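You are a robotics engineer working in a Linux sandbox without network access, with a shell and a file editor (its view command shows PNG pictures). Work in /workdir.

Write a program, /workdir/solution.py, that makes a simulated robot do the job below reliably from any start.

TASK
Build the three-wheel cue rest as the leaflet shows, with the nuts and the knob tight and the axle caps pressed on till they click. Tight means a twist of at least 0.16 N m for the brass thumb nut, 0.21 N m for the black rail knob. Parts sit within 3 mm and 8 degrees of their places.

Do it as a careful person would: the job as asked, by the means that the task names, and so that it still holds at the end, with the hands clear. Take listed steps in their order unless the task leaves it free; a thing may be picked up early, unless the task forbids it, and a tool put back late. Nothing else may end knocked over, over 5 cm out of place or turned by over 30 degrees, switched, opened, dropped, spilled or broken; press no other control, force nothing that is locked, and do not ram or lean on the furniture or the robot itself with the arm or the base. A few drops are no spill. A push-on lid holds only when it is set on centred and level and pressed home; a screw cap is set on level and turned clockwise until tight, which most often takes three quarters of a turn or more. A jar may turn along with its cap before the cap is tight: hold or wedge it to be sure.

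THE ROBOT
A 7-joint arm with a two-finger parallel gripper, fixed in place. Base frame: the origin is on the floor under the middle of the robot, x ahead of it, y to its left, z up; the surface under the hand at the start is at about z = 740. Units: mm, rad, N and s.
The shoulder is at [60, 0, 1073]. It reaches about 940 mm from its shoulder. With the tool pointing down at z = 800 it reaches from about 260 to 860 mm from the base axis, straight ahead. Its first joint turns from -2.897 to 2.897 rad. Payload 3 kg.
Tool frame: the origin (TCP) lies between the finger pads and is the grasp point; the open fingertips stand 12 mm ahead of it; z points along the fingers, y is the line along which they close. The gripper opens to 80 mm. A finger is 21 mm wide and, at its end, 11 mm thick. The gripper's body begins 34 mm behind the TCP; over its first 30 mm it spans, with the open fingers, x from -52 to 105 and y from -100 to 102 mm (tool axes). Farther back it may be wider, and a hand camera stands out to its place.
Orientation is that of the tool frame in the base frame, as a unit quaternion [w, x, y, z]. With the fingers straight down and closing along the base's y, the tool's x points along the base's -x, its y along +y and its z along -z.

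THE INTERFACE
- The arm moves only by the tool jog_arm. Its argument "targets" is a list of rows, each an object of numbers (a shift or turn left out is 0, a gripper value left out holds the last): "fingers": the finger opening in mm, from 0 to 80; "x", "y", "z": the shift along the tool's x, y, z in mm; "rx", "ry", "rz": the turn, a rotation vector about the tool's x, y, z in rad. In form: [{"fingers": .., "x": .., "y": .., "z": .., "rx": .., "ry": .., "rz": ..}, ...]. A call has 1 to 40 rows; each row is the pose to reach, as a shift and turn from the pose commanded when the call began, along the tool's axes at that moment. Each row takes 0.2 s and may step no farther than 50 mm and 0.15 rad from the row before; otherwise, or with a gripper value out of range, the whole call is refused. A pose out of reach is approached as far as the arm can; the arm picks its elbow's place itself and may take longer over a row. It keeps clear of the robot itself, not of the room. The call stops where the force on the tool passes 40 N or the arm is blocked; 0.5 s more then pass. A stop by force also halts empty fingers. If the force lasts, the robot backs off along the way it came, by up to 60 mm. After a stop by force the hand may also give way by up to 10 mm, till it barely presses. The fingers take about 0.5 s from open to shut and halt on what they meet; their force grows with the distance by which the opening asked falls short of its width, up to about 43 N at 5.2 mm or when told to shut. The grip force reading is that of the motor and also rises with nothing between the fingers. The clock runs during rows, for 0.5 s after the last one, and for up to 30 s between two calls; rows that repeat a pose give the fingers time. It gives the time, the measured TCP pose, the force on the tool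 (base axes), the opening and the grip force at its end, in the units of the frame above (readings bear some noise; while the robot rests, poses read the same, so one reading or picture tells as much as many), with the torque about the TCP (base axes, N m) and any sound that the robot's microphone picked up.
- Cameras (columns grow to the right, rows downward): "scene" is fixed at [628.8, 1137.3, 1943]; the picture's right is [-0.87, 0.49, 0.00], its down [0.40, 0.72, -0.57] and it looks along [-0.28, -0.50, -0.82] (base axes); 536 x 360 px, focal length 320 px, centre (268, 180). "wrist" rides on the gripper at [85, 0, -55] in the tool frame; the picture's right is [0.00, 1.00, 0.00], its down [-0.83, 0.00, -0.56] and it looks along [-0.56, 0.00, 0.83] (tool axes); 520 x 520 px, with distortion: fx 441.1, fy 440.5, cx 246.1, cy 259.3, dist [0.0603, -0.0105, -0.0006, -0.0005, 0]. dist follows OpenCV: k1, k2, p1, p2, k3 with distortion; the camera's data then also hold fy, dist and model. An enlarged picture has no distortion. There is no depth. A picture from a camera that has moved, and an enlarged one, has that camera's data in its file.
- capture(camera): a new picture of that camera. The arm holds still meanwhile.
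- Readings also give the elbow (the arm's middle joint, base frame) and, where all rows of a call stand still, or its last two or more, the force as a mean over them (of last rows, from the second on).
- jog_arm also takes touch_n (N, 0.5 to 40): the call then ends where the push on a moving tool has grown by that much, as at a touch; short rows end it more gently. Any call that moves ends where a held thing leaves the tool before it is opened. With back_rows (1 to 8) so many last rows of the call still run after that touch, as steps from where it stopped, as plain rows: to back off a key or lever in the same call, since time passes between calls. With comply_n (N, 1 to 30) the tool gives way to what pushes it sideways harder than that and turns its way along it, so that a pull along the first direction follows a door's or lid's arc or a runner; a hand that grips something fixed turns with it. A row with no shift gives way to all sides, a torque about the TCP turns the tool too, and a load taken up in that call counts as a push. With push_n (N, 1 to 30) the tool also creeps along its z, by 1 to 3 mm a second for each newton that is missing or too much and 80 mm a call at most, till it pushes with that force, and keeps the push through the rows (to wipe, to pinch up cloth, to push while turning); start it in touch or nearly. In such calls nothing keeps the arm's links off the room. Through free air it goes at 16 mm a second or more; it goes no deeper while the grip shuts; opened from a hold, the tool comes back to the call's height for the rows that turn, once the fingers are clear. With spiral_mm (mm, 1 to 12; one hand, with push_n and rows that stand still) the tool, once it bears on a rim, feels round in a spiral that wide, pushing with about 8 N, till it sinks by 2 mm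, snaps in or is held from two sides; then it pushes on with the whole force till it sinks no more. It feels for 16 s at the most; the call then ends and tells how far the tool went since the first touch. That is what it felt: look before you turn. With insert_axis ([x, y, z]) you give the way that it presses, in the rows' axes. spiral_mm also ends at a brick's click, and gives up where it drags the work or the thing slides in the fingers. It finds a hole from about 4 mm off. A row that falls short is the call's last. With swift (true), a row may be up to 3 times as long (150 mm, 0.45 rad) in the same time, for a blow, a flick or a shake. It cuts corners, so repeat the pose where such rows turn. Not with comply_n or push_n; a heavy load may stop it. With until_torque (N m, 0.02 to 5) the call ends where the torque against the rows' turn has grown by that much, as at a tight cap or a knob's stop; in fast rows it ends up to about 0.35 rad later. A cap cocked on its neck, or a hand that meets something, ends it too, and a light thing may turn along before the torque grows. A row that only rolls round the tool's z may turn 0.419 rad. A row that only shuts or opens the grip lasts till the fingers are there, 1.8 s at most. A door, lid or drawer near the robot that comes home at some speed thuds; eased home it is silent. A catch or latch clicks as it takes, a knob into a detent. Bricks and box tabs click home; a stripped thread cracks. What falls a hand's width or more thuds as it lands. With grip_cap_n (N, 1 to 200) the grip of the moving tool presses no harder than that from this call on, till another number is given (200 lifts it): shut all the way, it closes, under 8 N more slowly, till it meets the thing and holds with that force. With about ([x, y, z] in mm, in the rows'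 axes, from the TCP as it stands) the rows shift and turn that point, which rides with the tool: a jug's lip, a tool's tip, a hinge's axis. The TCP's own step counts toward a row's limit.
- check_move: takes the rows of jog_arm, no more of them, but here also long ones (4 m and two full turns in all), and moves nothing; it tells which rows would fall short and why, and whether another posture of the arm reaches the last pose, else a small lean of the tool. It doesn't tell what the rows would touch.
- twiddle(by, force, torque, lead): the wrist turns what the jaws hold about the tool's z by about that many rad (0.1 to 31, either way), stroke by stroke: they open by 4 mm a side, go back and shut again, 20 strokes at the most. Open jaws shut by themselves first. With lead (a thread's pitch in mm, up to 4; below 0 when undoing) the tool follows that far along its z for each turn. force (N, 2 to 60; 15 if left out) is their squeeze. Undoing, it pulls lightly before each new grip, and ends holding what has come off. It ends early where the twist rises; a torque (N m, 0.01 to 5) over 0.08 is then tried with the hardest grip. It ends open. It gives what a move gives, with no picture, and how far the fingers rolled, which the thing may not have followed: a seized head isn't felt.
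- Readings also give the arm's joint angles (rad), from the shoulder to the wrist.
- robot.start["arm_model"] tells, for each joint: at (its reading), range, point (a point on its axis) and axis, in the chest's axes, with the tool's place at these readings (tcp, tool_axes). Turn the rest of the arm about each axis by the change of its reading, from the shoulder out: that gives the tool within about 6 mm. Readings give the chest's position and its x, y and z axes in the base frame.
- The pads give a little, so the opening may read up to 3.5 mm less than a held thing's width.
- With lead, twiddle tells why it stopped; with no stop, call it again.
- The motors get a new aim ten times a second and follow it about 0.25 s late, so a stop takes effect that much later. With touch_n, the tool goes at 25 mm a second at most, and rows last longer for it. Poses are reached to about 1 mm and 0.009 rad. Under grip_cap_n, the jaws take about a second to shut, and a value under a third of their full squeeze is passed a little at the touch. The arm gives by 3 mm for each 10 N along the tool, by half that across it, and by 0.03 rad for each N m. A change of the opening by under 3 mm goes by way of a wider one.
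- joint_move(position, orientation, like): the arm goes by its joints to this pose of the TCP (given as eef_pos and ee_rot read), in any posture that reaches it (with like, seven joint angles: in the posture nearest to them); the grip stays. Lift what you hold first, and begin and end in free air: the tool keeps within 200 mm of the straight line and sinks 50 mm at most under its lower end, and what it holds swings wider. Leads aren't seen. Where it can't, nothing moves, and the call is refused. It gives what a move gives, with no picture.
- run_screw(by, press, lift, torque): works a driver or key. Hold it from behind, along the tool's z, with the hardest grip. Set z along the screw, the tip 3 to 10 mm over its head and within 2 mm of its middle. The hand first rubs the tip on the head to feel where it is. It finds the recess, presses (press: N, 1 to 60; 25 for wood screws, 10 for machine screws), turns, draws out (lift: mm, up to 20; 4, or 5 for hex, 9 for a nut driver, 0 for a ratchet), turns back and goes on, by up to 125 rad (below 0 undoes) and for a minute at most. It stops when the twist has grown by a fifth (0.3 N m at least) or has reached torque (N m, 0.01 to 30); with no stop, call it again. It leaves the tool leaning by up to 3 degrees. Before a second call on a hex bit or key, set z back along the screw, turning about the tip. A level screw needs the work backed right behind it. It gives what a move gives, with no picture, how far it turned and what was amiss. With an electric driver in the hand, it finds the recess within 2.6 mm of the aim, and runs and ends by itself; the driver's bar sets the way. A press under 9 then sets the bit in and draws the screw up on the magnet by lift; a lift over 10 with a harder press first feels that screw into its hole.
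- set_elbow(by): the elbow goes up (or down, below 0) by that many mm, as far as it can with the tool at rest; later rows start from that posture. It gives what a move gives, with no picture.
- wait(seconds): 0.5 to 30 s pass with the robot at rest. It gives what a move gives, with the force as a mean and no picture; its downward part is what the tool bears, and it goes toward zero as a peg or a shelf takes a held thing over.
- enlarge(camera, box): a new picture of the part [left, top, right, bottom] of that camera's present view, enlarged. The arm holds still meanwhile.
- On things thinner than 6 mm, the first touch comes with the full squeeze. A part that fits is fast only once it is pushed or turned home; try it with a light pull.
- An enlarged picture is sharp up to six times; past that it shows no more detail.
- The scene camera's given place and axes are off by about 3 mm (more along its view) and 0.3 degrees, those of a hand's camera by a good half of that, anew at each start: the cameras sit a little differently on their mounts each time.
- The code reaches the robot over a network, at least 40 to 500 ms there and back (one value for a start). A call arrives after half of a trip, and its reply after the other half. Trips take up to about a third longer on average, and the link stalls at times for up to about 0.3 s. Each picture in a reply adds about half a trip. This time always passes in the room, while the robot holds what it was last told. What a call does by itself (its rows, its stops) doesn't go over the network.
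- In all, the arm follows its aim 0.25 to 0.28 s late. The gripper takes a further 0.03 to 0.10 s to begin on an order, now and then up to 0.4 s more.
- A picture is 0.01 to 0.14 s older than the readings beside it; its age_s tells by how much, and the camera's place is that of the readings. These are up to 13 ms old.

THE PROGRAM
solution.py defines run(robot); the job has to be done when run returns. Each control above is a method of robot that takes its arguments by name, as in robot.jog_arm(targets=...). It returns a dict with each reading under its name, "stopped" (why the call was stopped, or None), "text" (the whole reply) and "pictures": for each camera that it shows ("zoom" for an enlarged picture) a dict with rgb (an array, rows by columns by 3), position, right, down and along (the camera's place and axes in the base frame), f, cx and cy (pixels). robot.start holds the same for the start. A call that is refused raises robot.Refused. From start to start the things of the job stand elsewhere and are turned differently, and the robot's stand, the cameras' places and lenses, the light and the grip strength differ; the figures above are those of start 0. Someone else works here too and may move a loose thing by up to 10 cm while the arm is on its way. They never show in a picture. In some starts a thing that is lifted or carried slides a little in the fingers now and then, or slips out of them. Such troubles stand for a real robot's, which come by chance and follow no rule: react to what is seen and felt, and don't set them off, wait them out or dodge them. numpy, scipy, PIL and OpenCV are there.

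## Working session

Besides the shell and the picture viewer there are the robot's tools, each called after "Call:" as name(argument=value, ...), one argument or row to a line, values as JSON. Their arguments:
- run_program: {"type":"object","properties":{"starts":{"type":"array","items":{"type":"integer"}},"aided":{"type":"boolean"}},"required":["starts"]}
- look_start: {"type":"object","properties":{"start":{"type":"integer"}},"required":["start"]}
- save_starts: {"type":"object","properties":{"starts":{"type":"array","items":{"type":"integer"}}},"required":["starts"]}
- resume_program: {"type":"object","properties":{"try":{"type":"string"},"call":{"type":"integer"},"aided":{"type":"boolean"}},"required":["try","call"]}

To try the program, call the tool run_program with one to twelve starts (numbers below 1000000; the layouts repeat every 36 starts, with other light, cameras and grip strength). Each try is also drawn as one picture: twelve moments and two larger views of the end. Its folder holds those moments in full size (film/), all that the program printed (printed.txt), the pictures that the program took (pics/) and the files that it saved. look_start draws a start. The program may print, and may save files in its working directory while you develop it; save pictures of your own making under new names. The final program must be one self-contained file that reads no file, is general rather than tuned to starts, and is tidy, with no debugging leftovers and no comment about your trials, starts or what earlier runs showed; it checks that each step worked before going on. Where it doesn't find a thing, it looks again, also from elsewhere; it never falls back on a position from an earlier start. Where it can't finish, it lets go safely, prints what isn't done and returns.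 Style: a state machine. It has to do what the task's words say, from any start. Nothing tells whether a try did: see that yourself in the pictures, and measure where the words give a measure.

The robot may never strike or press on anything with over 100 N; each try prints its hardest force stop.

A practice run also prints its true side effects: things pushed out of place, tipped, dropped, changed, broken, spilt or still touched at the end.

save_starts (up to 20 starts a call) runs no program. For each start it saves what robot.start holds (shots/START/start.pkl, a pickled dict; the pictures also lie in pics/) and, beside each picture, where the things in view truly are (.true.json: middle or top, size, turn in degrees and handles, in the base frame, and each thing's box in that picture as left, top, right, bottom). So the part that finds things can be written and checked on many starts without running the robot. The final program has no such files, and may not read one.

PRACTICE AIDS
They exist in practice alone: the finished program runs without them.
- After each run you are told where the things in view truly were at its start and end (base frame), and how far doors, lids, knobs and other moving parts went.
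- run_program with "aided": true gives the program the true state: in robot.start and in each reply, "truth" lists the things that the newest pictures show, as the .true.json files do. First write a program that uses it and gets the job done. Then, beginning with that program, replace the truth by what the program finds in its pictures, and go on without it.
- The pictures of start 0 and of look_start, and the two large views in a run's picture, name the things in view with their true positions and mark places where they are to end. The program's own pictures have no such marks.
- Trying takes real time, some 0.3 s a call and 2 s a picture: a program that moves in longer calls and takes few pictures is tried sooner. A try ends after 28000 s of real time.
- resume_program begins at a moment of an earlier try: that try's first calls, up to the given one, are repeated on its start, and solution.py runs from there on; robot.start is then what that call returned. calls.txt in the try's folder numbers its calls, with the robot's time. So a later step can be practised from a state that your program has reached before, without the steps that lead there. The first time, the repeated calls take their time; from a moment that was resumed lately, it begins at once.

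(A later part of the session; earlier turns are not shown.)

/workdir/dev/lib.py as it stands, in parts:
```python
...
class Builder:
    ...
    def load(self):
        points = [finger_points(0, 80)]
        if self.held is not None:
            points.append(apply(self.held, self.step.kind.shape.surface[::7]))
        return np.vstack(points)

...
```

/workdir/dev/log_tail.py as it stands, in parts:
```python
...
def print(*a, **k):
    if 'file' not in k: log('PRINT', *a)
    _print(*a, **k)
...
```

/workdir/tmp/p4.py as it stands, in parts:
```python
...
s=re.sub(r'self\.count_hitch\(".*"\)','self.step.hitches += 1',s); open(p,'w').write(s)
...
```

```bash
cd /workdir && grep -n "PRINT" runs/024_start78/log.txt | head -5; W=200 dev/lq 024_start78 830 1000 | head -80
```

```text
35:  458   199 #124 PRINT slide arm: the arm was stopped on its way
347: 3360  1491 #843 PRINT wheel: the arm was stopped on its way
368: 3536  1535 #880 PRINT wheel: the fingers can't get at the part
375: 3617  1570 #891 PRINT wheel: the fingers can't get at the part
417: 3923  1737 #988 PRINT wheel: the fingers can't get at the part
#835 locate wheel [568.53 422.35 754.33] tilt 0 ag [0.47 0.5 ] spot [-1.13 -0.69] truth d [ 0.47 -0.35 -0.33] tilt 0
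#835 grasp w 26 38 yaw 0.88 lean 0.01 held [0. 0. 8.7] [-0. -0.] r 661
#843 {} ['r 3: the held thing left the tool'] [0.0, 0.1, 0.4] 0.0
#843 PRINT wheel: the arm was stopped on its way
#843 RECOVER 12 wheel hitches 1 q [ 0.39 0.76 0.33 1.74 -0.33 0.71 -0.68] elbow z 1248.4
#847 SEARCH 12 wheel hitches 1
#853 {'wheel': 3, 'axle cap': 4, 'rail knob': 1} [ 0.88 -0.76 1.11] 1.000104835359843 [0.01 0.48 0.08]
#853 COMB 12 wheel hitches 1
#857 guess 0.40 [-158. -5. 8.] tilt 69 truth d [157.62 -69.56 -15.26] tilt 0
#860 guess 0.21 [ -5. 152. 8.] tilt 93 truth d [ 240.11 -175.67 -15.41] tilt 0
#862 guess 0.30 [-63. 17. 8.] tilt 95 truth d [ 106.34 -152.94 -14.92] tilt 0
#864 guess 0.25 [50. 50. 8.] tilt 92 truth d [ 129.19 -143.47 -14.84] tilt 0
#866 guess 0.32 [ 27. -64. 8.] tilt 89 truth d [ 63.68 -47.41 -14.95] tilt 0
#867 guess 0.33 [97. 2. 9.] tilt 102 truth d [ 61.28 -143.43 -15.71] tilt 0
#868 guess 0.38 [107. 62. 10.] tilt 78 truth d [ 97.77 -192.29 -17.59] tilt 0
#869 guess 0.65 [ 38. -142. -6.] tilt 1 truth d [ 0.85 -0.92 -1.1 ] tilt 0
#871 guess 0.36 [106. -72. 8.] tilt 97 truth d [ 2.56 -97.8 -15.19] tilt 0
#872 guess 0.37 [147. 19. 8.] tilt 67 truth d [ 39.11 -191.37 -14.91] tilt 0
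#880 locate wheel [569.59 422.73 754.41] tilt 1 ag [0.48 0.51] spot [-0.43 0.19] truth d [ 0.41 -0.73 -0.41] tilt 0
#880 DRAG 12 wheel hitches 1
#880 PRINT wheel: the fingers can't get at the part
#880 RECOVER 12 wheel hitches 2 q [ 0.28 0.67 0.45 1.76 -0.38 0.8 -0.87] elbow z 1275.5
#891 locate wheel [569.78 422.98 754.02] tilt 0 ag [0.53 0.56] spot [-0.97 -0.8 ] truth d [ 0.22 -0.98 -0.02] tilt 0
#891 DRAG 12 wheel hitches 2
#891 PRINT wheel: the fingers can't get at the part
#891 RECOVER 12 wheel hitches 3 q [ 0.29 0.67 0.44 1.76 -0.38 0.79 -0.88] elbow z 1273.2
#896 joint_move [ 0.45 -0.04 0.24 2.48 0.01 0.7 -0.79]
#904 locate wheel [491.69 309.93 754. ] tilt 0 ag [0.48 0.49] spot [-1.64 0.03] truth d [ 0.31 -0.93 -0. ] tilt 0
#904 grasp w 26 38 yaw 0.69 lean 0.00 held [0. 0. 8.7] [-0. 0.] r 531
#914 in_hand [-0.28 0.13 8.93] moved [-0.07 0.13 0.06] axis [-0. 0.] ag [0.6] w 24.4 truth d [-0.46 -1.3 -0.17] tilt 0
#920 in_hand [-0.28 0.13 8.91] moved [ 0.01 0. -0.02] axis [-0. 0.] ag [0.52] w 24.4 truth d [ 0.57 -0.97 0.38] tilt 1
#924 height 14.98 xy [ 0.45 -0.13] F [-2.3 1.2 -1.1]
#925 height 1.58 xy [ 0.25 -0.13] F [-1.3 0.3 0.5]
#936 on_peg [-0.18 -0.09 -0.12 0. -0.01 -0. ] ag [0.42 0.45] truth d [-0.29 -0.41 0.14] tilt 0
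#945 locate wheel [680.48 447.89 753.99] tilt 0 ag [0.45 0.48] spot [-1.12 -0.64] truth d [-0.48 -0.89 0.01] tilt 0
#945 grasp w 26 38 yaw 0.68 lean 0.00 held [0. 0. 8.7] [-0. 0.] r 765
#957 in_hand [-0.36 0.11 8.49] moved [-0.03 0.11 0.1 ] axis [-0. 0.] ag [0.6] w 24.4 truth d [ 0.59 -0.97 -0.16] tilt 0
#963 in_hand [-0.41 0.14 8.5 ] moved [-0.05 0.03 0.01] axis [0.01 0. ] ag [0.56] w 24.4 truth d [ 0.11 -0.63 0.05] tilt 0
#968 height 9.63 xy [-0.16 0.08] F [-0.3 0.8 -0.8]
#969 height 2.13 xy [-0.25 -0.19] F [0.1 6.1 1.5]
#980 on_peg [-0.27 0.02 0.06 0. 0.01 0. ] ag [0.47 0.54] truth d [ 0.06 -0.55 -0.21] tilt 0
#988 locate wheel [569.6 422.9 753.99] tilt 0 ag [0.48 0.49] spot [-0.02 -0.18] truth d [ 0.4 -0.9 0.01] tilt 0
#988 DRAG 14 wheel hitches 0
#988 PRINT wheel: the fingers can't get at the part
#988 RECOVER 14 wheel hitches 1 q [ 0.22 0.7 0.52 1.73 -0.45 0.83 -1.74] elbow z 1267.1
#999 locate wheel [569.75 422.54 754.4 ] tilt 1 ag [0.53 0.55] spot [0.03 0.44] truth d [ 0.25 -0.54 -0.4 ] tilt 0
#999 DRAG 14 wheel hitches 1
#999 PRINT wheel: the fingers can't get at the part
#999 RECOVER 14 wheel hitches 2 q [ 0.22 0.7 0.52 1.74 -0.46 0.83 -1.72] elbow z 1266.7
```

```bash
cd /workdir && cat src/70_plans.py src/65_bench.py
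```

```text
# ---------------------------------------------------------------- planning

Grasp = namedtuple("Grasp", "tool approach opening width held")
PITCHES = (0, 0.15, -0.15, 0.3, -0.3, 0.45, -0.45, -0.55, 0.6, 0.75)
LEANS = [(0.5 * abs(pitch) + abs(roll), turn(X * roll) @ tool_axes(0, pitch))
         for roll in (0, 0.15, -0.15, 0.3, -0.3, 0.5, -0.5) for pitch in PITCHES]
LEEWAYS = ((0, 12, 3, 1.3), (0.7, 8, 2, 1.3), (1.6, 6, 1, 1.3), (5, 8, 2, -0.4))    # cost, play, margin, clearance
RELEASE = 8.0       # how much wider than a part the fingers open to let it go
REGRASP = 7.0       # the cost of setting a part down to take it anew


def cheapest(options, work_out):
    """Yields plans, the cheapest first. An option is its least cost and the arguments for work_out,
    which gives the further cost and the plan, or None."""
    heap = [(cost, i, False, item) for i, (cost, *item) in enumerate(options)]
    heapq.heapify(heap)
    while heap:
        cost, i, ready, item = heapq.heappop(heap)
        if ready:
            yield item
        elif result := work_out(*item):
            heapq.heappush(heap, (cost + result[0], i, True, result[1]))


def headroom(relief, T, load):
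    """How far the hand, with these further points in its own frame, is above the relief."""
    return relief.room(np.vstack([body_at(T), apply(T, load)]), 8)


def hand_fits(relief, T):
    return within_reach(T) and relief.room(body_at(T), 6) > 3


def routes(skyline, start, goal, load):
    """Ways from start to goal: up, across and down; higher or nearer to the robot where need be."""
    def raised(T, more, pull):
        T = shifted(T, UP * (max(0.0, 5 - headroom(skyline, T, load)) + more))
        return T, shifted(T, unit((SHOULDER - T[:3, 3]) * [1, 1, 0]) * pull)

    for more, pull in sorted(product((0, 15, 50, 120, 220), (0, 70, 150)), key=sum):
        way = [*raised(start, more, pull), *raised(goal, more, pull)[::-1]]
        if all(headroom(skyline, T, load) > 0 and within_reach(T) for T in through(way[0], way[1:], 20.0)):
            yield way + [goal]


def stations(relief, skyline, eyes, target, away, yaw, pitch, unlike):
    """Tool poses that show the target about as asked, and from another side than these views do."""
    fingers = finger_points(80, 80)

    def work_out(away, yaw, pitch):
        T = eyes.station(target, away, yaw + bearing(target - SHOULDER), pitch)
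        if not within_reach(T) or headroom(skyline, T, fingers) < 5:
            return None
        eye = (T @ eyes.mount.true)[:3, 3]
        sight = target + unit(eye - target) * np.arange(25, away, 3.0)[:, None]
        apart = min([np.linalg.norm(unit(eye - target) - unit(v.camera[:3, 3] - target)) for v in unlike] + [1])
        return 3 * (relief.room(sight, 2) < 0) + 4 * ramp(apart, 0.55, 0) + strain(T), T

    return cheapest([(abs(swing) + 2 * abs(nod) + 4 * (far - 1), away * far, yaw + swing, pitch + nod)
                     for swing in np.arange(-7, 8) * 0.4 for nod in np.arange(-4, 3) * 0.15
                     for far in (1, 1.3)], work_out)


def closing_lines(T, hold, edge):
    """Directions for the fingers to close along, each with its cost; one of them runs along the board's edge."""
    axis = T[:3, :3] @ hold.axis
    if hold.normal is None:
        level_line = unit(np.cross(axis, UP if abs(axis[2]) < 0.99 else edge))
        return [(0.0, turn(axis * twist) @ level_line) for twist in np.arange(24) * np.pi / 12]
    return [(3 * abs(askew) + 20 * askew ** 2, side * turn(axis * askew) @ T[:3, :3] @ hold.normal)
            for askew in np.arange(-3, 4) * 0.12 for side in (1, -1)]


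def lean_in_hand(held):
    return slant(-held[:3, 2])


class Planner:
    """Finds the tool poses to take a part, to seat it and to set it down."""

    def __init__(self, bench, step, part):
        self.bench, self.step, self.kind, self.part = bench, step, step.kind, part
        self.relief, self.mountable = bench.relief(but=part), {}

    def grasps(self):
        """Ways to take the part, the best first, and one for each lean and yaw of the tool."""
        options = [option for hold in self.kind.holds
                   for cost, line in closing_lines(self.part.pose, hold, self.bench.board[:3, 0])
                   if abs(line[2]) < 0.42 for option in self.grasp_options(hold, cost, line)]
        given = []
        for grasp in cheapest(options, self.grasp):
            if all(np.abs(grasp.tool[:3, :3] - R).max() > 0.1 for R in given):
                given.append(grasp.tool[:3, :3])
                yield grasp

    def grasp_options(self, hold, cost, line):
        T, down = self.kind.upright(self.part.pose), unit(line * line[2] - UP)
        upright = np.c_[np.cross(line, down), line, down]
        axis = upright.T @ T[:3, 2]
        square = np.arctan2(-axis[0], -axis[2])
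        for pitch in [*PITCHES, *(p for p in square + np.array([0, 0.08, -0.08]) if min(PITCHES) < p < max(PITCHES))]:
            G = pose(upright @ turn(Y * pitch), apply(T, hold.middle))
            G = nudged(G, [0, 0, hold.depth - FINGER_TIP, 0, 0, 0])
            if not within_reach(G) or not hand_fits(self.relief, shifted(G, UP * 7)):
                continue
            held = self.kind.upright(inverse(G) @ T, -UP)
            lean, direct = lean_in_hand(held), self.is_square(held, hold.width)
            least = cost + hold.cost + 3 * abs(line[2]) + strain(G) + abs(pitch)
            least += 3 * lean if direct else REGRASP + 6 * (hold.normal is None) * max(0.0, lean - max(PITCHES)) ** 0.5
            least += 2 * sum(np.abs(G[:3, :3] - R).max() < 0.4 for R in self.part.tried)
            for x, (extra, *leeway) in product((0, 3.5, -3.5, 6.5, -6.5), LEEWAYS):
                yield least + 0.15 * abs(x) + extra, hold, shifted(G, -x * G[:3, 0]), down, direct, *leeway

    def grasp(self, hold, G, down, direct, play, margin, clearance):
        opening = hold.width + play
        spread, sweep = finger_points(opening, opening), finger_points(hold.width - 1, opening)
        room = min(self.relief.room(apply(G, spread), margin), self.relief.room(apply(G, sweep), 0))
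        short = max(0.0, clearance - room) / -down[2]
        G = shifted(G, -down * short)
        held = inverse(G) @ self.kind.upright(self.part.pose)
        x, _, z = apply(held, hold.patch).T
        share = np.sum((np.abs(x) < FINGER_HALF - 1) & (z < FINGER_TIP - 0.4)) / hold.full
        if share < 0.3 or not hand_fits(self.relief, G):
            return None
        x, y, z = apply(held, self.kind.shape.surface).T
        if np.abs(y[(np.abs(x) < FINGER_HALF + 1) & (z < FINGER_TIP + 1)]).max() > hold.width / 2 + 1.3:
            return None
        above = [shifted(G, -down * way) for way in (8, 16, 28)]
        if any(self.relief.room(apply(A, spread), margin) < 1 or not hand_fits(self.relief, A) for A in above):
            return None
        cost = 0.3 * short + 6 * max(0.0, 0.7 - share)
        if not self.can_mount(held, hold.width):
            cost += self.rightings(held)[0][0] + REGRASP * direct
        return cost, Grasp(G, down, opening, hold.width, held)

    def is_square(self, held, width):
        """Whether the part sits in the hand as it must to be mounted."""
        return lean_in_hand(held) < self.kind.lean and abs(held[1, 2]) < 0.13 and width == self.kind.holds[0].width

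    def can_mount(self, held, width):
        held = self.kind.upright(held, -UP)
        if not self.is_square(held, width):
            return False
        key = tuple(np.r_[held[:3, 3], held[:3, 2] * 30, held[:3, 0] * self.kind.long].round())
        if key not in self.mountable:
            self.mountable[key] = any(self.seatings(held, width))
        return self.mountable[key]

    def seatings(self, held, width):
        """Poses for the part on its seat, each with the height above that at which it is let go."""
        fingers = finger_points(width - 1, width + RELEASE)

        def work_out(seat, margin):
            S = seat @ inverse(held)
            gap = max(0.0, 0.8 - self.relief.room(apply(S, fingers), margin))
            if gap <= self.kind.drop and hand_fits(self.relief, shifted(S, UP * gap)):
                return 0.2 * gap, (seat, gap)
            return None

        seats = [self.bench.seat(self.step) @ pose(turn(UP * 2 * np.pi * k / self.kind.turns))
                 for k in range(self.kind.turns)]
        return cheapest([(0.3 * wrist_turn(seat @ inverse(held)) + cost, seat, margin)
                         for seat in seats for cost, margin in ((0, 3), (1, 2), (2, 1), (4, 0))], work_out)

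    def rightings(self, held):
        """Ways to lean the tool so that the part, let go, ends upright or else on its side: (cost, axes)."""
        leans = LEANS if self.kind.long else LEANS[:len(PITCHES)]
        ups = np.array([R[2] for _, R in leans]).T
        rises = held[:3, 2] @ ups
        tilts = np.arccos(np.clip(np.abs(rises) if self.kind.two_sided else rises, -1, 1))
        tips = grid((-FINGER_HALF, FINGER_HALF), (-25, 25), [FINGER_TIP])
        falls = np.maximum((apply(held, self.kind.shape.surface[::5]) @ ups).min(0) - (tips @ ups).min(0) + 1, 0)
        costs = np.minimum(6 * tilts, 7 + 6 * np.abs(tilts - np.pi / 2)) + 0.3 * falls
        costs += 12 * self.kind.long * (held[:3, 0] @ ups) ** 2
        return sorted([(cost + more, R) for cost, (more, R) in zip(costs, leans)], key=lambda item: item[0])

    def layings(self, held, width, near):
        """Tool poses that bring the part down on a free stretch of the board."""
        free = cv2.distanceTransform((self.relief.height == BOARD).astype(np.uint8), cv2.DIST_L2, 5)
        places = apply(self.bench.board, grid(np.arange(-110, 111, 10), np.arange(-320, 321, 10), [0]))
        clear = free[self.relief.cells(places)] - (22 if self.kind.long else self.kind.shape.radius)
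        costs = (4 * ramp(clear, 45, 5) + np.linalg.norm(places - near, axis=1) / 400
                 + 5 * ramp(np.linalg.norm((places - SHOULDER)[:, :2], axis=1), 680, 800))
        points, fingers = apply(held, self.kind.shape.surface[::3]), finger_points(width, width + RELEASE)

        def work_out(place, R):
            L = pose(R, place - R @ held[:3, 3])
            low = min(apply(L, points)[:, 2].min(), apply(L, fingers)[:, 2].min() - 1)
            L = shifted(L, UP * (BOARD - low))
            if (free[self.relief.cells(apply(L, points))].min() > 8 and hand_fits(self.relief, L)
                    and self.relief.room(apply(L, fingers), 4) > 0):
                return strain(L), L
            return None

        return cheapest([(costs[i] + cost, places[i], turn(UP * (yaw + bearing(places[i] - SHOULDER))) @ R)
                         for i in np.argsort(costs)[:120:3] for cost, R in self.rightings(held)[:5]
                         for yaw in np.arange(-3, 7) * np.pi / 6], work_out)

    def is_handy(self, shift, foot):
        """Whether the part, so shifted, would lie on level ground with room to spare for a plain grasp."""
        ground = self.relief.height[self.relief.cells(foot + shift)]
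        along = (self.part.pose if self.kind.long else self.bench.board)[:3, 0]
        T = pose(turn(UP * bearing(along)), self.part.pose[:3, 3] + shift)
        fingers, outward = finger_points(0, self.kind.holds[0].width + 8), unit(T[:3, 3] - SHOULDER)
        yaws = np.arange(0, 4, 1 + self.kind.long) * np.pi / 2 + bearing(T[:3, 0])
        tools = (pose(tool_axes(yaw, pitch), [*apply(T, hold.middle)[:2], ground[0] + FINGER_TIP + 4])
                 for hold in self.kind.holds for yaw in yaws for pitch in (0, 0.15, -0.15))
        return np.ptp(ground) == 0 and any(
            within_reach(shifted(G, outward * 10)) and self.relief.room(apply(G, fingers), 5) > 0
            and self.relief.room(body_at(G), 15) > 3 for G in tools)

    def track(self):
        """Shifts that slide the part, round all that stands higher, to the nearest handy place."""
        surface, board = self.kind.shape.surface, self.bench.board
        foot = apply(self.part.pose, (surface * (1 - 1.5 / np.abs(surface).max(0)))[::len(surface) // 150 + 1])
        shifts = grid(np.arange(-200, 201, 4), np.arange(-720, 721, 4), [0]).reshape(101, -1, 3) @ board[:3, :3].T
        heights = self.relief.height[self.relief.cells(foot + shifts[..., None, :])].max(-1)
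        start, places = (50, 180), self.part.pose[:3, 3] + shifts
        x, out = apply(inverse(board), places)[..., 0], np.linalg.norm((places - SHOULDER)[..., :2], axis=-1)
        floor = min(heights[start], foot[:, 2].min() + 2 + 100 * np.linalg.norm(self.part.pose[:2, 2]))
        free = (heights <= floor) & (x >= min(x[start], TABLE_FRONT + 30)) & (out < max(out[start] + 6, 855))
        free = np.pad(free[1:-1, 1:-1], 1)
        toll = 1 + 3 / np.maximum(cv2.distanceTransform(free.astype(np.uint8), cv2.DIST_L2, 5), 1) ** 2
        heap, came_from = [(0.0, start, None)], {}
        while heap:
            cost, cell, last = heapq.heappop(heap)
            if cell in came_from:
                continue
            came_from[cell] = last
            if cost > 5 and (cell[0] + cell[1]) % 3 == 0 and self.is_handy(shifts[cell], foot):
                way = [cell]
                while came_from[way[-1]]:
                    way.append(came_from[way[-1]])
                return np.array([shifts[cell] for cell in way[::-1]])
            for i, j in product((-1, 0, 1), repeat=2):
                if free[near := (cell[0] + i, cell[1] + j)] and near not in came_from:
                    heapq.heappush(heap, (cost + np.hypot(i, j) * toll[near], near, cell))
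        return np.zeros((1, 3))

    def drags(self):
        """Ways to draw the part along its track under the shut fingertips, each as the tool's poses."""
        track, T = self.track()[:60], self.part.pose
        fingers, with_part = finger_points(0, 0), self.bench.relief()
        sideways = unit(np.cross(T[:3, 3] - SHOULDER, UP))

        def work_out(hold, lean, yaw):
            R = turn(sideways * lean) @ tool_axes(yaw + bearing(self.bench.board[:3, 0]))
            tips = grid((-FINGER_HALF, FINGER_HALF), (-11, 11), [FINGER_TIP]) @ R.T
            D = pose(R, apply(T, hold.middle) - tips[tips[:, 2] < tips[:, 2].min() + 3].mean(0))
            D = shifted(D, -UP * with_part.room(apply(D, fingers), 0))
            poses = list(takewhile(lambda P: hand_fits(self.relief, P) and self.relief.room(apply(P, fingers), 1) > 0,
                                   (shifted(D, shift) for shift in track[::2])))
            if len(poses) < 3:
                return None
            left = 1 - 2 * len(poses) / (len(track) + 1)
            return 6 * left + 0.3 * max(0.0, D[2, 3] - T[2, 3] - 22) + strain(D) / 2, poses

        return cheapest([(abs(hold.middle[0]) / 25 + 2 * lean + 2 * (yaw % 3 > 0) / 4, hold, lean, yaw * np.pi / 6)
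                         for hold in self.kind.holds for lean in (0, 0.2, 0.35, 0.5, 0.65, 0.8) for yaw in range(12)],
                        work_out)


# ---------------------------------------------------------------- the bench and the room on it

@cache
def finger_points(inner, opening):
    """The space that the fingers sweep as they go from the opening to the inner width."""
    levels = []
    for z, more in ((FINGER_TIP, 0), (8, 0), (3, 0), (-3, 0), (-9, 1), (-18, 7), (-27, 12), (-34, 12)):
        outer = opening / 2 + FINGER_THICK + more
        ys = np.linspace(inner / 2, outer, 2 + int((outer - inner / 2) / 3))
        levels.append(grid(np.linspace(-FINGER_HALF, FINGER_HALF, 8), np.r_[-ys, ys], [z]))
    return np.vstack(levels)


def hand_points():
    """The palm, the box on its back, the camera on its stalk and the flange."""
    across = np.linspace(-103, 103, 27)
    camera = [(x, y, z) for x, z in ((50, -78), (64, -70), (76, -61), (88, -56), (99, -50), (105, -61), (112, -73))
              for y in np.linspace(-14, 14, 5)]
    return np.vstack([grid(np.linspace(-20, 20, 6), across, [-34]), grid((-26, 26), across[::2], (-60, -110)),
                      grid(np.linspace(-54, -28, 5), np.linspace(-17, 17, 5), (-46, -87)), camera,
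                      *[round_edge(50, UP * z, 20)[:, :3] for z in (-110, -170, -230, -290)]])


HAND = hand_points()
WRIST = np.vstack([round_edge(r, (88, 0, z), 25)[:, :3] for r, z in ((65, -145), (85, -207))])


def body_at(T):
    """The points of the hand and of the wrist, which sits on the robot's side of it."""
    sideways = unit(np.cross(T[:3, 2], (SHOULDER - T[:3, 3]) * [1, 1, 0]))
    wrist = pose(np.c_[np.cross(sideways, T[:3, 2]), sideways, T[:3, 2]], T[:3, 3])
    return np.vstack([apply(T, HAND), apply(wrist, WRIST)])


class Relief:
    """The heights of what stands on the table, on a grid of 1 mm along the board's axes."""
    CORNER, SIZE = np.array([-330.0, -700.0, 0.0]), np.array([900, 1400])

    def __init__(self, board, height):
        self.board, self.height, self.grown = board, height, {}
        self.to_grid = inverse(board @ pose(None, self.CORNER))

    def cells(self, points):
        ij = np.clip(apply(self.to_grid, points)[..., :2].round().astype(int), 0, self.SIZE - 1)
        return ij[..., 0], ij[..., 1]

    def plus(self, *things):
        height, points = self.height.copy(), np.vstack(things)
        np.maximum.at(height, self.cells(points), points[:, 2].astype(np.float32))
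        return Relief(self.board, cv2.morphologyEx(height, cv2.MORPH_CLOSE, np.ones((3, 3), np.uint8)))

    def widened(self, margin):
        if margin not in self.grown:
            self.grown[margin] = cv2.dilate(self.height, ring(0, margin + 0.5, margin).astype(np.uint8))
        return self.grown[margin]

    def room(self, points, margin):
        """How far the lowest of the points is above what lies within the margin."""
        return float((points[:, 2] - self.widened(margin)[self.cells(points)]).min())


class Part:
    """A loose part: where it lies and what it has looked like. It has views once it is measured."""

    def __init__(self, kind, T, weight=1.0, guessed=False):
        self.pose, self.votes, self.guessed = T, Counter({kind: weight}), guessed
        self.views, self.tried, self.failures, self.known = [], [], 0, False

    @property
    def kind(self):
        return self.votes.most_common(1)[0][0]

    def points(self):
        """Its surface or, before it is measured, a lid over all the room that it may take."""
        if self.views:
            return apply(self.pose, self.kind.shape.surface)
        look = LOOKS[self.kind]
        length, width = look.length / 2 + 3, look.width / 2 + 3
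        lid = grid(np.arange(-length, length, 1.5), np.arange(-width, width, 1.5), [0])
        if not self.kind.long:
            lid = lid[np.linalg.norm(lid, axis=1) < width]
        return apply(self.pose, lid) + UP * (36 if self.kind is ARM else look.width - 2)

    def takes_up(self, place, margin=None):
        margin = margin or (20 if self.kind is ARM else 6)
        return np.linalg.norm((self.points() - place)[:, :2], axis=1).min() < margin

    def confirm(self, kind, T, weight):
        """Counts one more sighting."""
        if distance(self.pose, T) < 25 and not self.views:
            if kind is self.kind:
                share = weight / (weight + min(self.votes[kind], 1.5))
                self.pose = shifted(T, (self.pose[:3, 3] - T[:3, 3]) * (1 - share))
            self.votes[kind] += weight
            if kind.long and kind is self.kind:
                self.pose[:3, :3] = T[:3, :3]


class Bench:
    """What is known of the board, the frame, the leaflet and the parts."""
    TRAVEL = 808.0      # nothing but the leaflet stands higher
    LOW, HIGH = np.array([-200, -580]), np.array([310, 580])

    def __init__(self, frame, steps):
        self.frame, self.steps, self.loose, self.charted = frame, steps, [], False
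        self.lay_out(frame @ inverse(FRAME_ON_BOARD), None)

    def lay_out(self, board, leaflet):
        """Sets up what stays in place; without a leaflet, all the room that it may take is kept free."""
        self.board, half = board, LEAFLET_WIDTH / 2 + (8 if leaflet is not None else 110)
        if leaflet is None:
            leaflet = board @ pose(None, (165, 0, TABLE - BOARD))
        slope = grid(np.arange(-3, 220, 0.7), np.arange(-half, half, 0.7), [0])
        slope[:, 2] = np.minimum((slope[:, 0] + 3) * LEAFLET_HEIGHT / LEAFLET_DEPTH, LEAFLET_HEIGHT + 5)
        slope = apply(leaflet, slope)
        self.leaflet = np.vstack([slope[::53], slope[::53] * [1, 1, 0] + UP * TABLE])
        height = np.full(Relief.SIZE, TABLE, np.float32)
        height[on_board_grid(-BOARD_SIZE / 2, BOARD_SIZE / 2 + 1)] = BOARD
        self.ground = Relief(board, height).plus(slope, apply(board, FITTINGS.surface))
        self.skyline = Relief(board, np.maximum(self.ground.height, self.TRAVEL))

    def seat(self, step):
        return self.frame @ (step.base.fitted @ step.seat if step.base else step.seat)

    def fitted(self, but=None):
        """The parts on the frame, each as its shape and pose."""
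        return [(s.kind.shape, self.frame @ s.fitted) for s in self.steps if s.fitted is not None and s is not but]

    def built(self):
        return [(FRAME, self.frame)] + self.fitted()

    def relief(self, but=None):
        return self.ground.plus(*[apply(T, shape.surface) for shape, T in self.built()],
                                *[part.points() for part in self.loose if part is not but])

    def covers(self):
        """Convex sets of points around all that hides the table."""
        return ([self.leaflet] + [apply(self.frame, body.surface()[::3]) for body in FRAME.bodies[:6]]
                + [apply(T, shape.surface[::3]) for shape, T in self.fitted()])

    def notice(self, views, around=None):
        """Brings the loose parts up to date with the views: all over the table, or around one place."""
        low, high, weight = self.LOW, self.HIGH, 1.0
        if around is not None:
            middle = apply(inverse(self.board), around)[:2].round()
            low, high, weight = middle - 140, middle + 140, 2.0
        chart = Chart(views, self.board, self.covers(), low, high)
        self.loose = [part for part in self.loose if not chart.is_bare(part.pose[:3, 3])]
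        known = list(self.loose)
        for kind, T, response, whole in chart.spots():
            owners = [part for part in known if part.takes_up(T[:3, 3])]
            if owners and whole:
                min(owners, key=lambda part: distance(part.pose, T)).confirm(kind, T, weight * response)
            elif not owners and (whole or around is None):
                self.loose.append(Part(kind, T, weight * response))

    def measured(self, part, kind, T, views):
        """Takes a part's kind and pose as certain. Drops the guesses, and the spots that were only bits of it."""
        part.votes, part.pose, part.views, part.known, part.guessed = Counter({kind: 20.0}), T, views, True, False
        self.loose = [other for other in self.loose if other is part or other.views
                      or not (other.guessed or part.takes_up(other.pose[:3, 3], 3))]
```

```bash
cd /workdir && cat dev/t_case.py; python3 - <<'E'
import pickle,numpy as np
np.set_printoptions(precision=1,suppress=True)
f=open('runs/024_start78/state.pkl','rb')
while True:
    try: s=pickle.load(f)
    except EOFError: break
    if 820<s['call']<1010: print(s['call'],[(n[:5],T[:3,3].round().tolist()) for n,T in s['loose']])
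E
ls runs/024_start78/pics | sed -n '1,3p'; ls runs/024_start78/pics | awk -F_ '$1>=826 && $1<=892' | grep png | tr '\n' ' '
```

```text
"""usage: t_case.py run:call ... ; plans for the part located at that call"""
import sys; sys.path.insert(0,'/workdir/dev')
from rec import *
def case(run,call):
    r=[r for r in recs(run) if r['what']=='locate' and r['views'][-1]['call']==call]
    st=[s for s in recs(run,'state.pkl') if s['call']<=call][-1]
    steps=leaflet_steps()
    for s,f in zip(steps,r[0]['fitted']): s.fitted=f
    step=steps[r[0]['step']]; r=[x for x in r if x['kind']==step.kind.name][0]
    b=Bench(r['frame'],steps); b.lay_out(st['board'],st['leaflet'])
    b.loose=[Part(BYNAME[k],T) for k,T in st['loose'] if distance(T,r['near'])>25]
    p=Part(step.kind,r['out']); b.loose.append(p); b.measured(p,step.kind,r['out'],[1])
    return b,step,p
if __name__=='__main__':
  for a in sys.argv[1:]:
    run,call=a.split(':'); b,step,p=case(run,int(call)); t=time.time()
    print(a,step.kind.name,'at',apply(inverse(b.frame),p.pose[:3,3]).round(),'x',p.pose[2,0].round(2),'y',p.pose[2,1].round(2),'z',p.pose[2,2].round(2))
    for g in islice(Planner(b,step,p).grasps(),2):
        print('  grasp w',g.width,g.opening,'lean %.2f'%slant(-g.tool[:3,2]),'held',g.held[:3,3],'%.0fs'%(time.time()-t))
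        b.loose.remove(p)
        for L in islice(Planner(b,step,None).layings(g.held,g.width,g.tool[:3,3]),1): print('    lay ups',(L@g.held)[2,:3],'lean %.2f'%slant(-L[:3,2]))
        b.loose.append(p)
    for d in islice(Planner(b,step,p).drags(),1): print('  drag',len(d),(d[-1]-d[0])[:3,3])
826 [('wheel', [679.0, 447.0, 752.0]), ('wheel', [567.0, 422.0, 752.0]), ('wheel', [490.0, 310.0, 752.0]), ('axle ', [411.0, 771.0, 752.0]), ('rail ', [628.0, 477.0, 752.0]), ('axle ', [733.0, 281.0, 752.0]), ('axle ', [650.0, 548.0, 752.0]), ('axle ', [659.0, 139.0, 752.0])]
847 [('wheel', [679.0, 447.0, 752.0]), ('wheel', [490.0, 310.0, 752.0]), ('axle ', [411.0, 771.0, 752.0]), ('rail ', [625.0, 487.0, 752.0]), ('axle ', [733.0, 281.0, 752.0]), ('axle ', [650.0, 548.0, 752.0]), ('axle ', [659.0, 139.0, 752.0])]
872 [('wheel', [680.0, 447.0, 752.0]), ('wheel', [490.0, 310.0, 752.0]), ('axle ', [411.0, 771.0, 752.0]), ('rail ', [625.0, 484.0, 752.0]), ('axle ', [733.0, 281.0, 752.0]), ('axle ', [650.0, 548.0, 752.0]), ('axle ', [659.0, 139.0, 752.0]), ('wheel', [571.0, 424.0, 752.0]), ('wheel', [569.0, 423.0, 755.0]), ('wheel', [334.0, 379.0, 769.0]), ('wheel', [472.0, 614.0, 772.0])]
883 [('wheel', [680.0, 447.0, 752.0]), ('wheel', [490.0, 310.0, 752.0]), ('axle ', [411.0, 771.0, 752.0]), ('rail ', [624.0, 488.0, 752.0]), ('axle ', [733.0, 281.0, 752.0]), ('axle ', [650.0, 548.0, 752.0]), ('axle ', [659.0, 139.0, 752.0]), ('wheel', [570.0, 422.0, 752.0]), ('wheel', [570.0, 423.0, 754.0])]
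896 [('wheel', [680.0, 447.0, 752.0]), ('wheel', [490.0, 310.0, 752.0]), ('axle ', [411.0, 771.0, 752.0]), ('rail ', [624.0, 489.0, 752.0]), ('axle ', [733.0, 281.0, 752.0]), ('axle ', [650.0, 548.0, 752.0]), ('axle ', [659.0, 139.0, 752.0]), ('wheel', [570.0, 423.0, 754.0]), ('wheel', [570.0, 423.0, 754.0])]
936 [('wheel', [680.0, 447.0, 752.0]), ('axle ', [411.0, 771.0, 752.0]), ('rail ', [624.0, 489.0, 752.0]), ('axle ', [733.0, 281.0, 752.0]), ('axle ', [650.0, 548.0, 752.0]), ('axle ', [659.0, 139.0, 752.0]), ('wheel', [570.0, 423.0, 754.0]), ('wheel', [570.0, 423.0, 754.0])]
980 [('axle ', [411.0, 771.0, 752.0]), ('rail ', [615.0, 488.0, 752.0]), ('axle ', [733.0, 281.0, 752.0]), ('axle ', [650.0, 548.0, 752.0]), ('axle ', [659.0, 139.0, 752.0]), ('wheel', [570.0, 423.0, 754.0]), ('wheel', [570.0, 423.0, 754.0])]
991 [('axle ', [411.0, 771.0, 752.0]), ('rail ', [617.0, 489.0, 752.0]), ('axle ', [733.0, 281.0, 752.0]), ('axle ', [650.0, 548.0, 752.0]), ('axle ', [659.0, 139.0, 752.0]), ('wheel', [570.0, 423.0, 754.0]), ('wheel', [570.0, 423.0, 754.0])]
1002 [('axle ', [411.0, 771.0, 752.0]), ('rail ', [618.0, 488.0, 752.0]), ('axle ', [733.0, 281.0, 752.0]), ('axle ', [650.0, 548.0, 752.0]), ('axle ', [659.0, 139.0, 752.0]), ('wheel', [570.0, 423.0, 754.0]), ('wheel', [570.0, 423.0, 754.0])]
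000_scene.json
000_scene.png
000_wrist.json
827_zoom.png 835_zoom.png 836_zoom.png 840_zoom.png 841_zoom.png 845_zoom.png 846_zoom.png 849_zoom.png 850_zoom.png 854_zoom.png 860_zoom.png 863_zoom.png 864_zoom.png 866_zoom.png 876_zoom.png 877_zoom.png 880_zoom.png 881_zoom.png 886_zoom.png 887_zoom.png 890_zoom.png 891_zoom.png 
```

```bash
cd /workdir && cat src/10_geometry.py src/25_models.py src/50_arm.py
```

```text
import heapq
import re
from collections import Counter, namedtuple
from contextlib import suppress
from functools import cache, cached_property
from itertools import islice, product, takewhile

import cv2
import numpy as np
from numpy.lib.stride_tricks import sliding_window_view
from scipy.linalg import block_diag
from scipy.spatial.transform import Rotation

UP = np.array([0.0, 0.0, 1.0])
FREE = 1e6


# ---------------------------------------------------------------- geometry

def unit(v):
    v = np.asarray(v, float)
    return v / np.maximum(np.linalg.norm(v, axis=-1, keepdims=True), 1e-12)


def grid(*axes):
    return np.stack(np.meshgrid(*axes, indexing="ij"), -1).reshape(-1, len(axes))


def turn(vector):
    return Rotation.from_rotvec(vector).as_matrix()


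def turn_vector(R):
    return Rotation.from_matrix(R).as_rotvec()


def turn_between(a, b):
    """The smallest rotation that takes the unit vector a to b."""
    axis = np.cross(a, b)
    if np.linalg.norm(axis) < 1e-9:
        axis = np.cross(a, [1.0, 0.0, 0.0] if abs(a[0]) < 0.9 else [0.0, 1.0, 0.0])
    return turn(unit(axis) * np.arccos(np.clip(np.dot(a, b), -1, 1)))


def pose(R=None, p=(0, 0, 0)):
    T = np.eye(4)
    if R is not None:
        T[:3, :3] = R
    T[:3, 3] = p
    return T


def inverse(T):
    return pose(T[:3, :3].T, -T[:3, :3].T @ T[:3, 3])


def apply(T, points):
    return np.asarray(points, float) @ T[:3, :3].T + T[:3, 3]


def shifted(T, by):
    return pose(T[:3, :3], T[:3, 3] + by)


def nudged(T, step):
    """T after a shift and a turn (six numbers) along its own axes."""
    return T @ pose(turn(step[3:6]), step[:3])


def difference(A, B):
    """The shift and turn that take A to B, along the axes of A."""
    D = inverse(A) @ B
    return np.r_[D[:3, 3], turn_vector(D[:3, :3])]


def distance(A, B):
    return float(np.linalg.norm(A[:3, 3] - B[:3, 3]))


def wrap(angle, low=-np.pi):
    return (angle - low) % (2 * np.pi) + low


def heading(angle):
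    return np.array([np.cos(angle), np.sin(angle), 0.0])


def bearing(v):
    return float(np.arctan2(v[1], v[0]))


def slant(axis):
    """The angle between an axis and the vertical."""
    return float(np.arccos(np.clip(axis[2], -1, 1)))


def ramp(value, low, high):
    return np.clip((value - low) / (high - low), 0, 1)


# ---------------------------------------------------------------- the kit

TABLE, BOARD, POSTS, PLATE = 740.0, 749.0, 757.0, 761.0     # heights of the tops
SPOKES = (np.pi, np.pi / 3, -np.pi / 3)
STUD_RADIUS, STUD_LENGTH = 80.0, 23.0
RAIL = np.array([111.0, 0.0, 14.1])                         # the foot of the rail stud
SLOT_X, AXLE_X, AXLE_LENGTH = 21.8, -29.1, 25.0             # along a slide arm


def peg(radius, height, tip, bevel, at):
    return Turned([(radius, 0), (radius, height - bevel), (tip, height)], [(tip, height, 0.05)],
                  [(radius, 1, height - bevel, 0.1)], at=at, gap=1.0)


def holed(radius, z, bevel):
    """The two circles of a hole's bevelled mouth in a face at z."""
    return [(radius + bevel, z, 0.0), (radius, z - np.sign(z) * bevel, 0.0)]


def both_faces(rings):
    return rings + [(r, -z, slack) for r, z, slack in rings]


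def bevelled_bore(radius, half, bevel):
    return [(radius + bevel, -half), (radius, bevel - half), (radius, half - bevel), (radius + bevel, half)]


def hand_nut(radius, flute, collar, shoulder, half, bore):
    """A fluted head on a round collar, with a threaded bore."""
    mean = radius - flute
    rings = [(mean - 0.5, half, flute), (mean, half - 0.7, flute), (mean, shoulder, flute), (collar, 0.1 - half, 0.15)]
    return Shape(Turned([(collar, -half), (collar, shoulder), (mean, shoulder), (mean, half - 0.7), (mean - 0.5, half)],
                        rings + both_faces(holed(bore, half, 0.5)),
                        [(radius - flute / 3, shoulder, half - 0.7, flute * 0.7), (collar, -half, shoulder, 0.05)],
                        bevelled_bore(bore, half, 0.5)))


def cue_rest_frame():
    """Its origin is the middle of the plate's top; x points to the rail block."""
    plate = Turned([(99.8, -12), (99.8, -1), (99, 0)], [(98.9, 0, 0.3), (99.6, -1, 0.3), (26.6, 0, 0.2)],
                   bore=[(26.2, -12), (26.2, -1), (26.6, 0)], gap=4)
    block = Block((32.1, 109.5, 26), (RAIL[0], 0, RAIL[2] - 13), slack=0.25, feet=False)
    studs = [peg(2.95, STUD_LENGTH, 1.96, 1, STUD_RADIUS * heading(a)) for a in SPOKES]
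    pins = [peg(3.05, 7.5, 1.6, 1.3, RAIL + [0, y, 0]) for y in (-38, 38)]
    ribs = [Block((36, 3.8, 4), turn(UP * a) @ [76, y, 2], slack=0.35, gap=3, feet=False, yaw=a)
            for a in SPOKES for y in (-12.6, 12.6)]
    return Shape(plate, block, peg(3.95, STUD_LENGTH, 2.9, 1, RAIL), *studs, *pins, *ribs)


FRAME = cue_rest_frame()

# The board's origin is the middle of its top; it has the frame's axes.
BOARD_SIZE = np.array([280, 700])
FRAME_ON_BOARD = pose(None, (-21.6, 0, PLATE - BOARD))
SLAB = Shape(Block((*BOARD_SIZE, 9), (0, 0, -4.5), gap=6, slack=0.3, feet=False))
POST_PLACES = np.array([(x, 160, 0) for x in (-87, -27, 33)])
FITTINGS = Shape(*[peg(7, POSTS - BOARD, 6.9, 0.1, at) for at in POST_PLACES],
                 *[peg(7, 11, 6.9, 0.1, (-98, y, 0)) for y in (-76.5, 76.5)],
                 *[Block((33, 16, 16), (88.5, y, 8)) for y in (-63, 63)], Block((14, 50, 16), (112, 0, 8)))
TABLE_FRONT = -183
LABEL = np.array([(-136, 227), (-123, 337)])

# The leaflet's origin is the middle of its foot; it leans back along x.
LEAFLET_WIDTH, LEAFLET_DEPTH, LEAFLET_HEIGHT = 420, 134, 265


# A hold: the pads close round an `axis`, or along a `normal` across it, on faces `width` apart. They may
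# bear on the points of `patch`, at best on `full` of them. The fingertips pass the `middle` by `depth`.
Hold = namedtuple("Hold", "middle axis normal width depth patch full cost")
X, Y = np.eye(3)[:2]


def round_hold(z, half, width, depth, x=0, cost=0.0):
    return [Hold((x, 0, z), UP, None, width, depth, grid([x], [0], z + np.linspace(-half, half, 21)), 21, cost)]


def flat_holds(length, normal, width, height, depth, places):
    along, across = grid(np.arange(0.5 - length / 2, length / 2), np.arange(0.5 - height / 2, height / 2)).T
    patch = np.outer(along, X) + np.outer(across, np.cross(X, normal))
    return [Hold((x, 0, 0), X, normal, width, depth, patch, 190, cost) for x, cost in places]


class Kind:
    """A kind of part. `rise`: how far above its seat it meets its peg. `drop`: how far above its seat
    it may be let go. `lean`: how far it may lean in the hand. `turns`: how it may be turned on its
    seat. `thread`: the pitch, the run from the first turn to the seat, and the torques to try for."""

    def __init__(self, name, shape, holds, rise, drop=0.0, lean=0.3, turns=24, two_sided=False, thread=None):
        self.name, self.shape, self.holds = name, shape, holds
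        self.rise, self.drop, self.lean, self.turns = rise, drop, lean, turns
        self.two_sided, self.thread = two_sided, thread
        self.long, self.rests = turns <= 2, drop > 0

    def upright(self, T, up=UP):
        """The same pose, with a two-sided part's axis on the side of `up`."""
        return T @ pose(turn(X * np.pi)) if self.two_sided and T[:3, 2] @ up < 0 else T

    def bottom(self, T):
        return float(apply(T, self.shape.surface)[:, 2].min())


Thread = namedtuple("Thread", "pitch run torques")

ARM = Kind("slide arm",
           Shape(Block((79.8, 19.7, 10), holes=[(SLOT_X, 5.8, 3.7, 2.6)]),
                 peg(3.97, AXLE_LENGTH, 2.8, 1.2, (AXLE_X, 0, 5))),
           flat_holds(80, Y, 20, 10, 3.0, ((-15, 0), (-28, 0.6), (4, 0.8), (24, 1.4)))
           + round_hold(21, 8, 8, 5.0, x=AXLE_X, cost=2.5),
           rise=23, drop=3.0, turns=1)
BAR = Kind("clamp bar",
           Shape(Block((99.7, 21.8, 10), holes=[(x, r, r, r) for x, r in ((-38, 3.85), (0, 4.85), (38, 3.85))])),
           flat_holds(100, Y, 22, 10, 3.0, ((0, 0), (-18, 0.6), (18, 0.6), (-36, 2), (36, 2)))
           + flat_holds(100, UP, 10, 22, -3.0, ((0, 1),)),
           rise=23, drop=1.5, turns=2, two_sided=True)
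WASHER = Kind("washer",
              Shape(Turned([(9.95, -1), (9.95, 1)], both_faces([(9.85, 0.95, 0.1)] + holed(3.4, 1, 0.3)),
                           bore=bevelled_bore(3.4, 1, 0.3))),
              round_hold(0, 1, 20, 2.8), rise=13, drop=5.0, two_sided=True)
SPACER = Kind("spacer",
              Shape(Turned([(7.5, -4), (7.5, 4)], both_faces([(7.35, 3.95, 0.1)] + holed(4.4, 4, 0.5)),
                           [(7.5, -3.7, 3.7, 0.0)], bevelled_bore(4.4, 4, 0.5), gap=1.0)),
              round_hold(0, 4, 15, 2.4), rise=25, drop=3.0, two_sided=True)
WHEEL = Kind("wheel",
             Shape(Turned([(11.5, -5), (13, -3.5), (13, 3.5), (11.5, 5)],
                          both_faces([(13, 3.5, 0.0), (11.5, 5, 0.0), (8.5, 5, 0.05)] + holed(4.4, 5, 0.6)),
                          [(13, -3.5, 3.5, 0.0)], bevelled_bore(4.4, 5, 0.6))),
             round_hold(0, 3.5, 26, 3.3), rise=17, drop=3.0, two_sided=True)
CAP = Kind("axle cap",
           Shape(Turned([(7.5, -5.5), (7.5, 4), (6.8, 4.8), (2, 5.5)],
                        [(7.4, -5.45, 0.1), (6.8, 4.8, 0.1), (4.2, -5.5, 0.2)], [(7.5, -5.3, 4, 0.0)],
                        [(4.2, -5.5), (4.2, 2), (-1, 2.1)], gap=0.8)),
           round_hold(-0.7, 4.7, 15, 2.0), rise=7, lean=0.1)
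NUT = Kind("thumb nut", hand_nut(13.0, 0.3, 8.05, -1.2, 7.5, 3.4), round_hold(3.1, 4.2, 26, 6.5),
           rise=11, lean=0.15, thread=Thread(1.0, 5.5, (0.24, 0.22, 0.20)))
KNOB = Kind("rail knob", hand_nut(17.0, 0.8, 8.9, -2.3, 9.5, 4.4), round_hold(3.6, 5.8, 34, 6.5),
            rise=13, lean=0.15, thread=Thread(1.25, 8.0, (0.30, 0.27, 0.25)))


class Step:
    """One part of the leaflet and its seat: on the frame, or on the part of an earlier step."""

    def __init__(self, kind, seat, base=None):
        self.kind, self.seat, self.base = kind, seat, base
        self.fitted = None      # the part's pose on the frame, once it is there
        self.fast = kind.rests
        self.done, self.hitches = False, 0
        self.disturbs = []      # earlier steps that are checked once more after this one


def leaflet_steps():
    spokes = [pose(turn(UP * a), STUD_RADIUS * heading(a)) for a in SPOKES]
    arms = [Step(ARM, spoke @ pose(None, (-SLOT_X, 0, 5))) for spoke in spokes]
    on_studs = [Step(kind, shifted(spoke, UP * z)) for kind, z in ((WASHER, 11), (NUT, 19.5)) for spoke in spokes]
    on_axles = [Step(kind, pose(None, (AXLE_X, 0, z)), arm)
                for kind, z in ((SPACER, 9), (WHEEL, 18), (CAP, 29.2)) for arm in arms]
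    on_rail = [Step(kind, pose(turn(UP * np.pi / 2), RAIL + UP * z)) for kind, z in ((BAR, 5), (KNOB, 19.5))]
    for arm, washer in zip(arms, on_studs):
        washer.disturbs = [arm]
    on_rail[-1].disturbs = [step for step in on_studs + on_axles if step.kind in (NUT, CAP)]
    return arms + on_studs + on_axles + on_rail


# ---------------------------------------------------------------- the arm

SHOULDER = np.array([60.0, 0.0, 1073.0])
FINGERS_DOWN = np.diag([-1.0, 1.0, -1.0])
EASY_YAW = 0.78                 # the middle of the wrist's range, from the arm's own bearing
ROW_KEYS = ("x", "y", "z", "rx", "ry", "rz")


def tool_axes(yaw, pitch=0.0):
    """Fingers down, the camera looking along yaw; a pitch above 0 steepens its view."""
    return turn(UP * yaw) @ FINGERS_DOWN @ turn(Y * pitch)


def posture(T):
    """The tool's yaw from the arm's bearing, and its lean as a rotation vector."""
    lean = turn_between(-UP, T[:3, 2])
    yaw = bearing(-(lean.T @ T[:3, 0])) - bearing(T[:3, 3] - SHOULDER)
    return wrap(yaw, EASY_YAW - np.pi), turn_vector(lean)


def wrist_turn(T):
    return abs(posture(T)[0] - EASY_YAW)


def wrist_bend(T):
    """The angle from the forearm down to the tool, with the elbow up. Near zero the wrist may flip over."""
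    axis, out = T[:3, 2], unit((T[:3, 3] - SHOULDER) * [1, 1, 0])
    wrist = T[:3, 3] - 207 * axis - 88 * unit(out - axis * (out @ axis)) - SHOULDER
    span = np.linalg.norm(wrist)
    forearm = np.arccos(min(1.0, (span ** 2 + 393 ** 2 - 327 ** 2) / (2 * span * 393))) + 0.21
    return np.arctan2(-axis[2], axis @ out) - forearm + np.arcsin(wrist[2] / span)


def strain(T):
    """The cost of an awkward posture."""
    return 0.2 * wrist_turn(T) + 3 * ramp(wrist_bend(T), 0.3, -0.1)


def within_reach(T):
    """Whether the wrist, which sits behind the tool and beside its axis, can take its place."""
    wrist = T[:3, 3] - 207 * T[:3, 2] - SHOULDER
    along = wrist @ T[:3, 2]
    across = np.linalg.norm(wrist - along * T[:3, 2])
    return (np.hypot(along, across - 88) < 704 and np.hypot(*wrist[:2]) > 230
            and wrist_turn(T) < 3.0 and wrist_bend(T) > -0.45)


def between(A, B, step):
    """Poses from A to B, turning the way round that the wrist allows."""
    (yaw_a, lean_a), (yaw_b, lean_b) = posture(A), posture(B)
    yaw_a += bearing(A[:3, 3] - SHOULDER)
    yaw_b += bearing(B[:3, 3] - SHOULDER)
    count = int(max(distance(A, B) / step, (abs(yaw_b - yaw_a) + np.linalg.norm(lean_b - lean_a)) / 0.14)) + 1
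    return [pose(turn(lean_a + (lean_b - lean_a) * s) @ tool_axes(yaw_a + (yaw_b - yaw_a) * s),
                 A[:3, 3] + (B[:3, 3] - A[:3, 3]) * s) for s in np.arange(1, count + 1) / count]


def through(start, goals, step):
    poses = [start]
    for goal in goals:
        if np.abs(poses[-1] - goal).max() > 1e-6:
            poses += between(poses[-1], goal, step)
    return poses[1:] or [start]


def rows_from(origin, poses):
    """The poses as rows, whose turns grow on past half a turn."""
    rows, last = [], np.zeros(3)
    for T in poses:
        shift, near = np.split(difference(origin, T), 2)
        last = min(near, near - 2 * np.pi * unit(near), key=lambda vector: np.linalg.norm(vector - last))
        rows.append(dict(zip(ROW_KEYS, map(float, [*shift, *last]))))
    return rows


class Arm:
    """Moves the tool to poses in the base frame and keeps the latest readings."""

    def __init__(self, robot):
        self.robot, self.offset, self.sounds = robot, np.zeros(3), []
        self.note(robot.start)
        self.aim = self.pose

    def note(self, reply):
        w, x, y, z = reply["ee_rot"]
        self.pose = pose(Rotation.from_quat([x, y, z, w]).as_matrix(), reply["eef_pos"] + self.offset)
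        self.opening, self.joints = reply["grip_width"], reply["joint angles"]
        self.stop = reply["stopped"] or ("out of reach" if "out of reach" in reply["text"] else "")
        self.sounds += [word for line in reply["text"].splitlines() if line.startswith("heard")
                        for word in re.findall("snap|click|pop", line)]

    def send(self, rows, **options):
        """One call with rows of its own; false if it stopped early."""
        self.note(self.robot.jog_arm(targets=rows, **options))
        self.aim = self.pose
        return not self.stop

    def follow(self, poses, **options):
        """Goes through the poses; false if the arm stopped before the last."""
        while poses:
            rows = rows_from(self.aim, poses[:40])
            far = [np.linalg.norm([r["rx"], r["ry"], r["rz"]]) > 2.8 for r in rows]
            count = far.index(True) if any(far) else len(rows)
            goal, poses = poses[count - 1], poses[count:]
            if not self.send(rows[:count], **options):
                return False
            self.aim = goal
        if distance(self.aim, self.pose) > 5:
            self.wait(1.0)
        miss = difference(self.aim, self.pose)
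        self.aim = nudged(self.aim, miss * (1.0 if np.linalg.norm(miss[:3]) > 2 else 0.3))
        return True

    def move(self, *goals, step=45.0, rest=1, **options):
        poses = through(self.aim, goals, step)
        return self.follow(poses + poses[-1:] * rest, **options)

    def settle(self, goal, within):
        """Takes up what the tool still lacks of a goal that it has all but reached."""
        for _ in range(3):
            miss = difference(self.pose, goal)
            if np.linalg.norm(miss[:3]) < within and np.linalg.norm(miss[3:]) < 0.015:
                break
            if not self.move(nudged(self.aim, miss), rest=2, touch_n=6):
                return False
        return True

    def can_move(self, *goals):
        poses = through(self.aim, goals, 150.0)
        poses = poses[::-1][::len(poses) // 20 + 1][::-1]
        return "would fall short" not in self.robot.check_move(targets=rows_from(self.aim, poses))

    def is_twisted(self):
        """Whether the elbow has strayed far from the line to the tool, or the wrist has flipped over."""
        turned, _, swung, _, rolled, bent, _ = self.joints
        return max(abs(turned - bearing(self.pose[:3, 3] - SHOULDER)), abs(swung), abs(rolled)) > 1.5 or bent < -0.1

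    def untwist(self):
        """Goes up into free air, and takes the plain posture there."""
        way = bearing(self.pose[:3, 3] - SHOULDER)
        home = pose(tool_axes(way + EASY_YAW), SHOULDER + 470 * heading(way) - 130 * UP)
        for _ in range(4):
            if self.move(shifted(self.aim, UP * max(0.0, (home - self.aim)[2, 3])), home, rest=2):
                break
        turned = np.roll(Rotation.from_matrix(home[:3, :3]).as_quat(), 1)
        with suppress(self.robot.Refused):
            self.note(self.robot.joint_move(position=home[:3, 3].tolist(), orientation=turned.tolist(),
                                            like=[way, 0, 0, 2.3, 0, 0.85, -0.78]))
        self.aim = self.pose

    def roll(self, angle, step=0.41, lead=0.0, **options):
        """Turns about the tool's own axis, advancing by `lead` a turn; false if it stopped early."""
        count = int(abs(angle) / step) + 1
        angles = np.linspace(0, angle, count + 1)[1:]
        return self.send([{"rz": float(a), "z": float(a * lead / (2 * np.pi))} for a in angles], **options)

    def twist(self, angle, torque):
        """Turns slowly, by this angle at most; true if the torque was reached."""
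        self.roll(angle, step=0.05, until_torque=torque)
        return "torque" in self.stop

    def wait(self, seconds=0.5):
        self.note(self.robot.wait(seconds=seconds))

    def fingers(self, *openings):
        self.note(self.robot.jog_arm(targets=[{"fingers": float(np.clip(mm, 0, 80))} for mm in openings]))

    def grip(self, width):
        """Shuts on a thing of this width, meeting it gently."""
        self.fingers(width - 1, 0)
```

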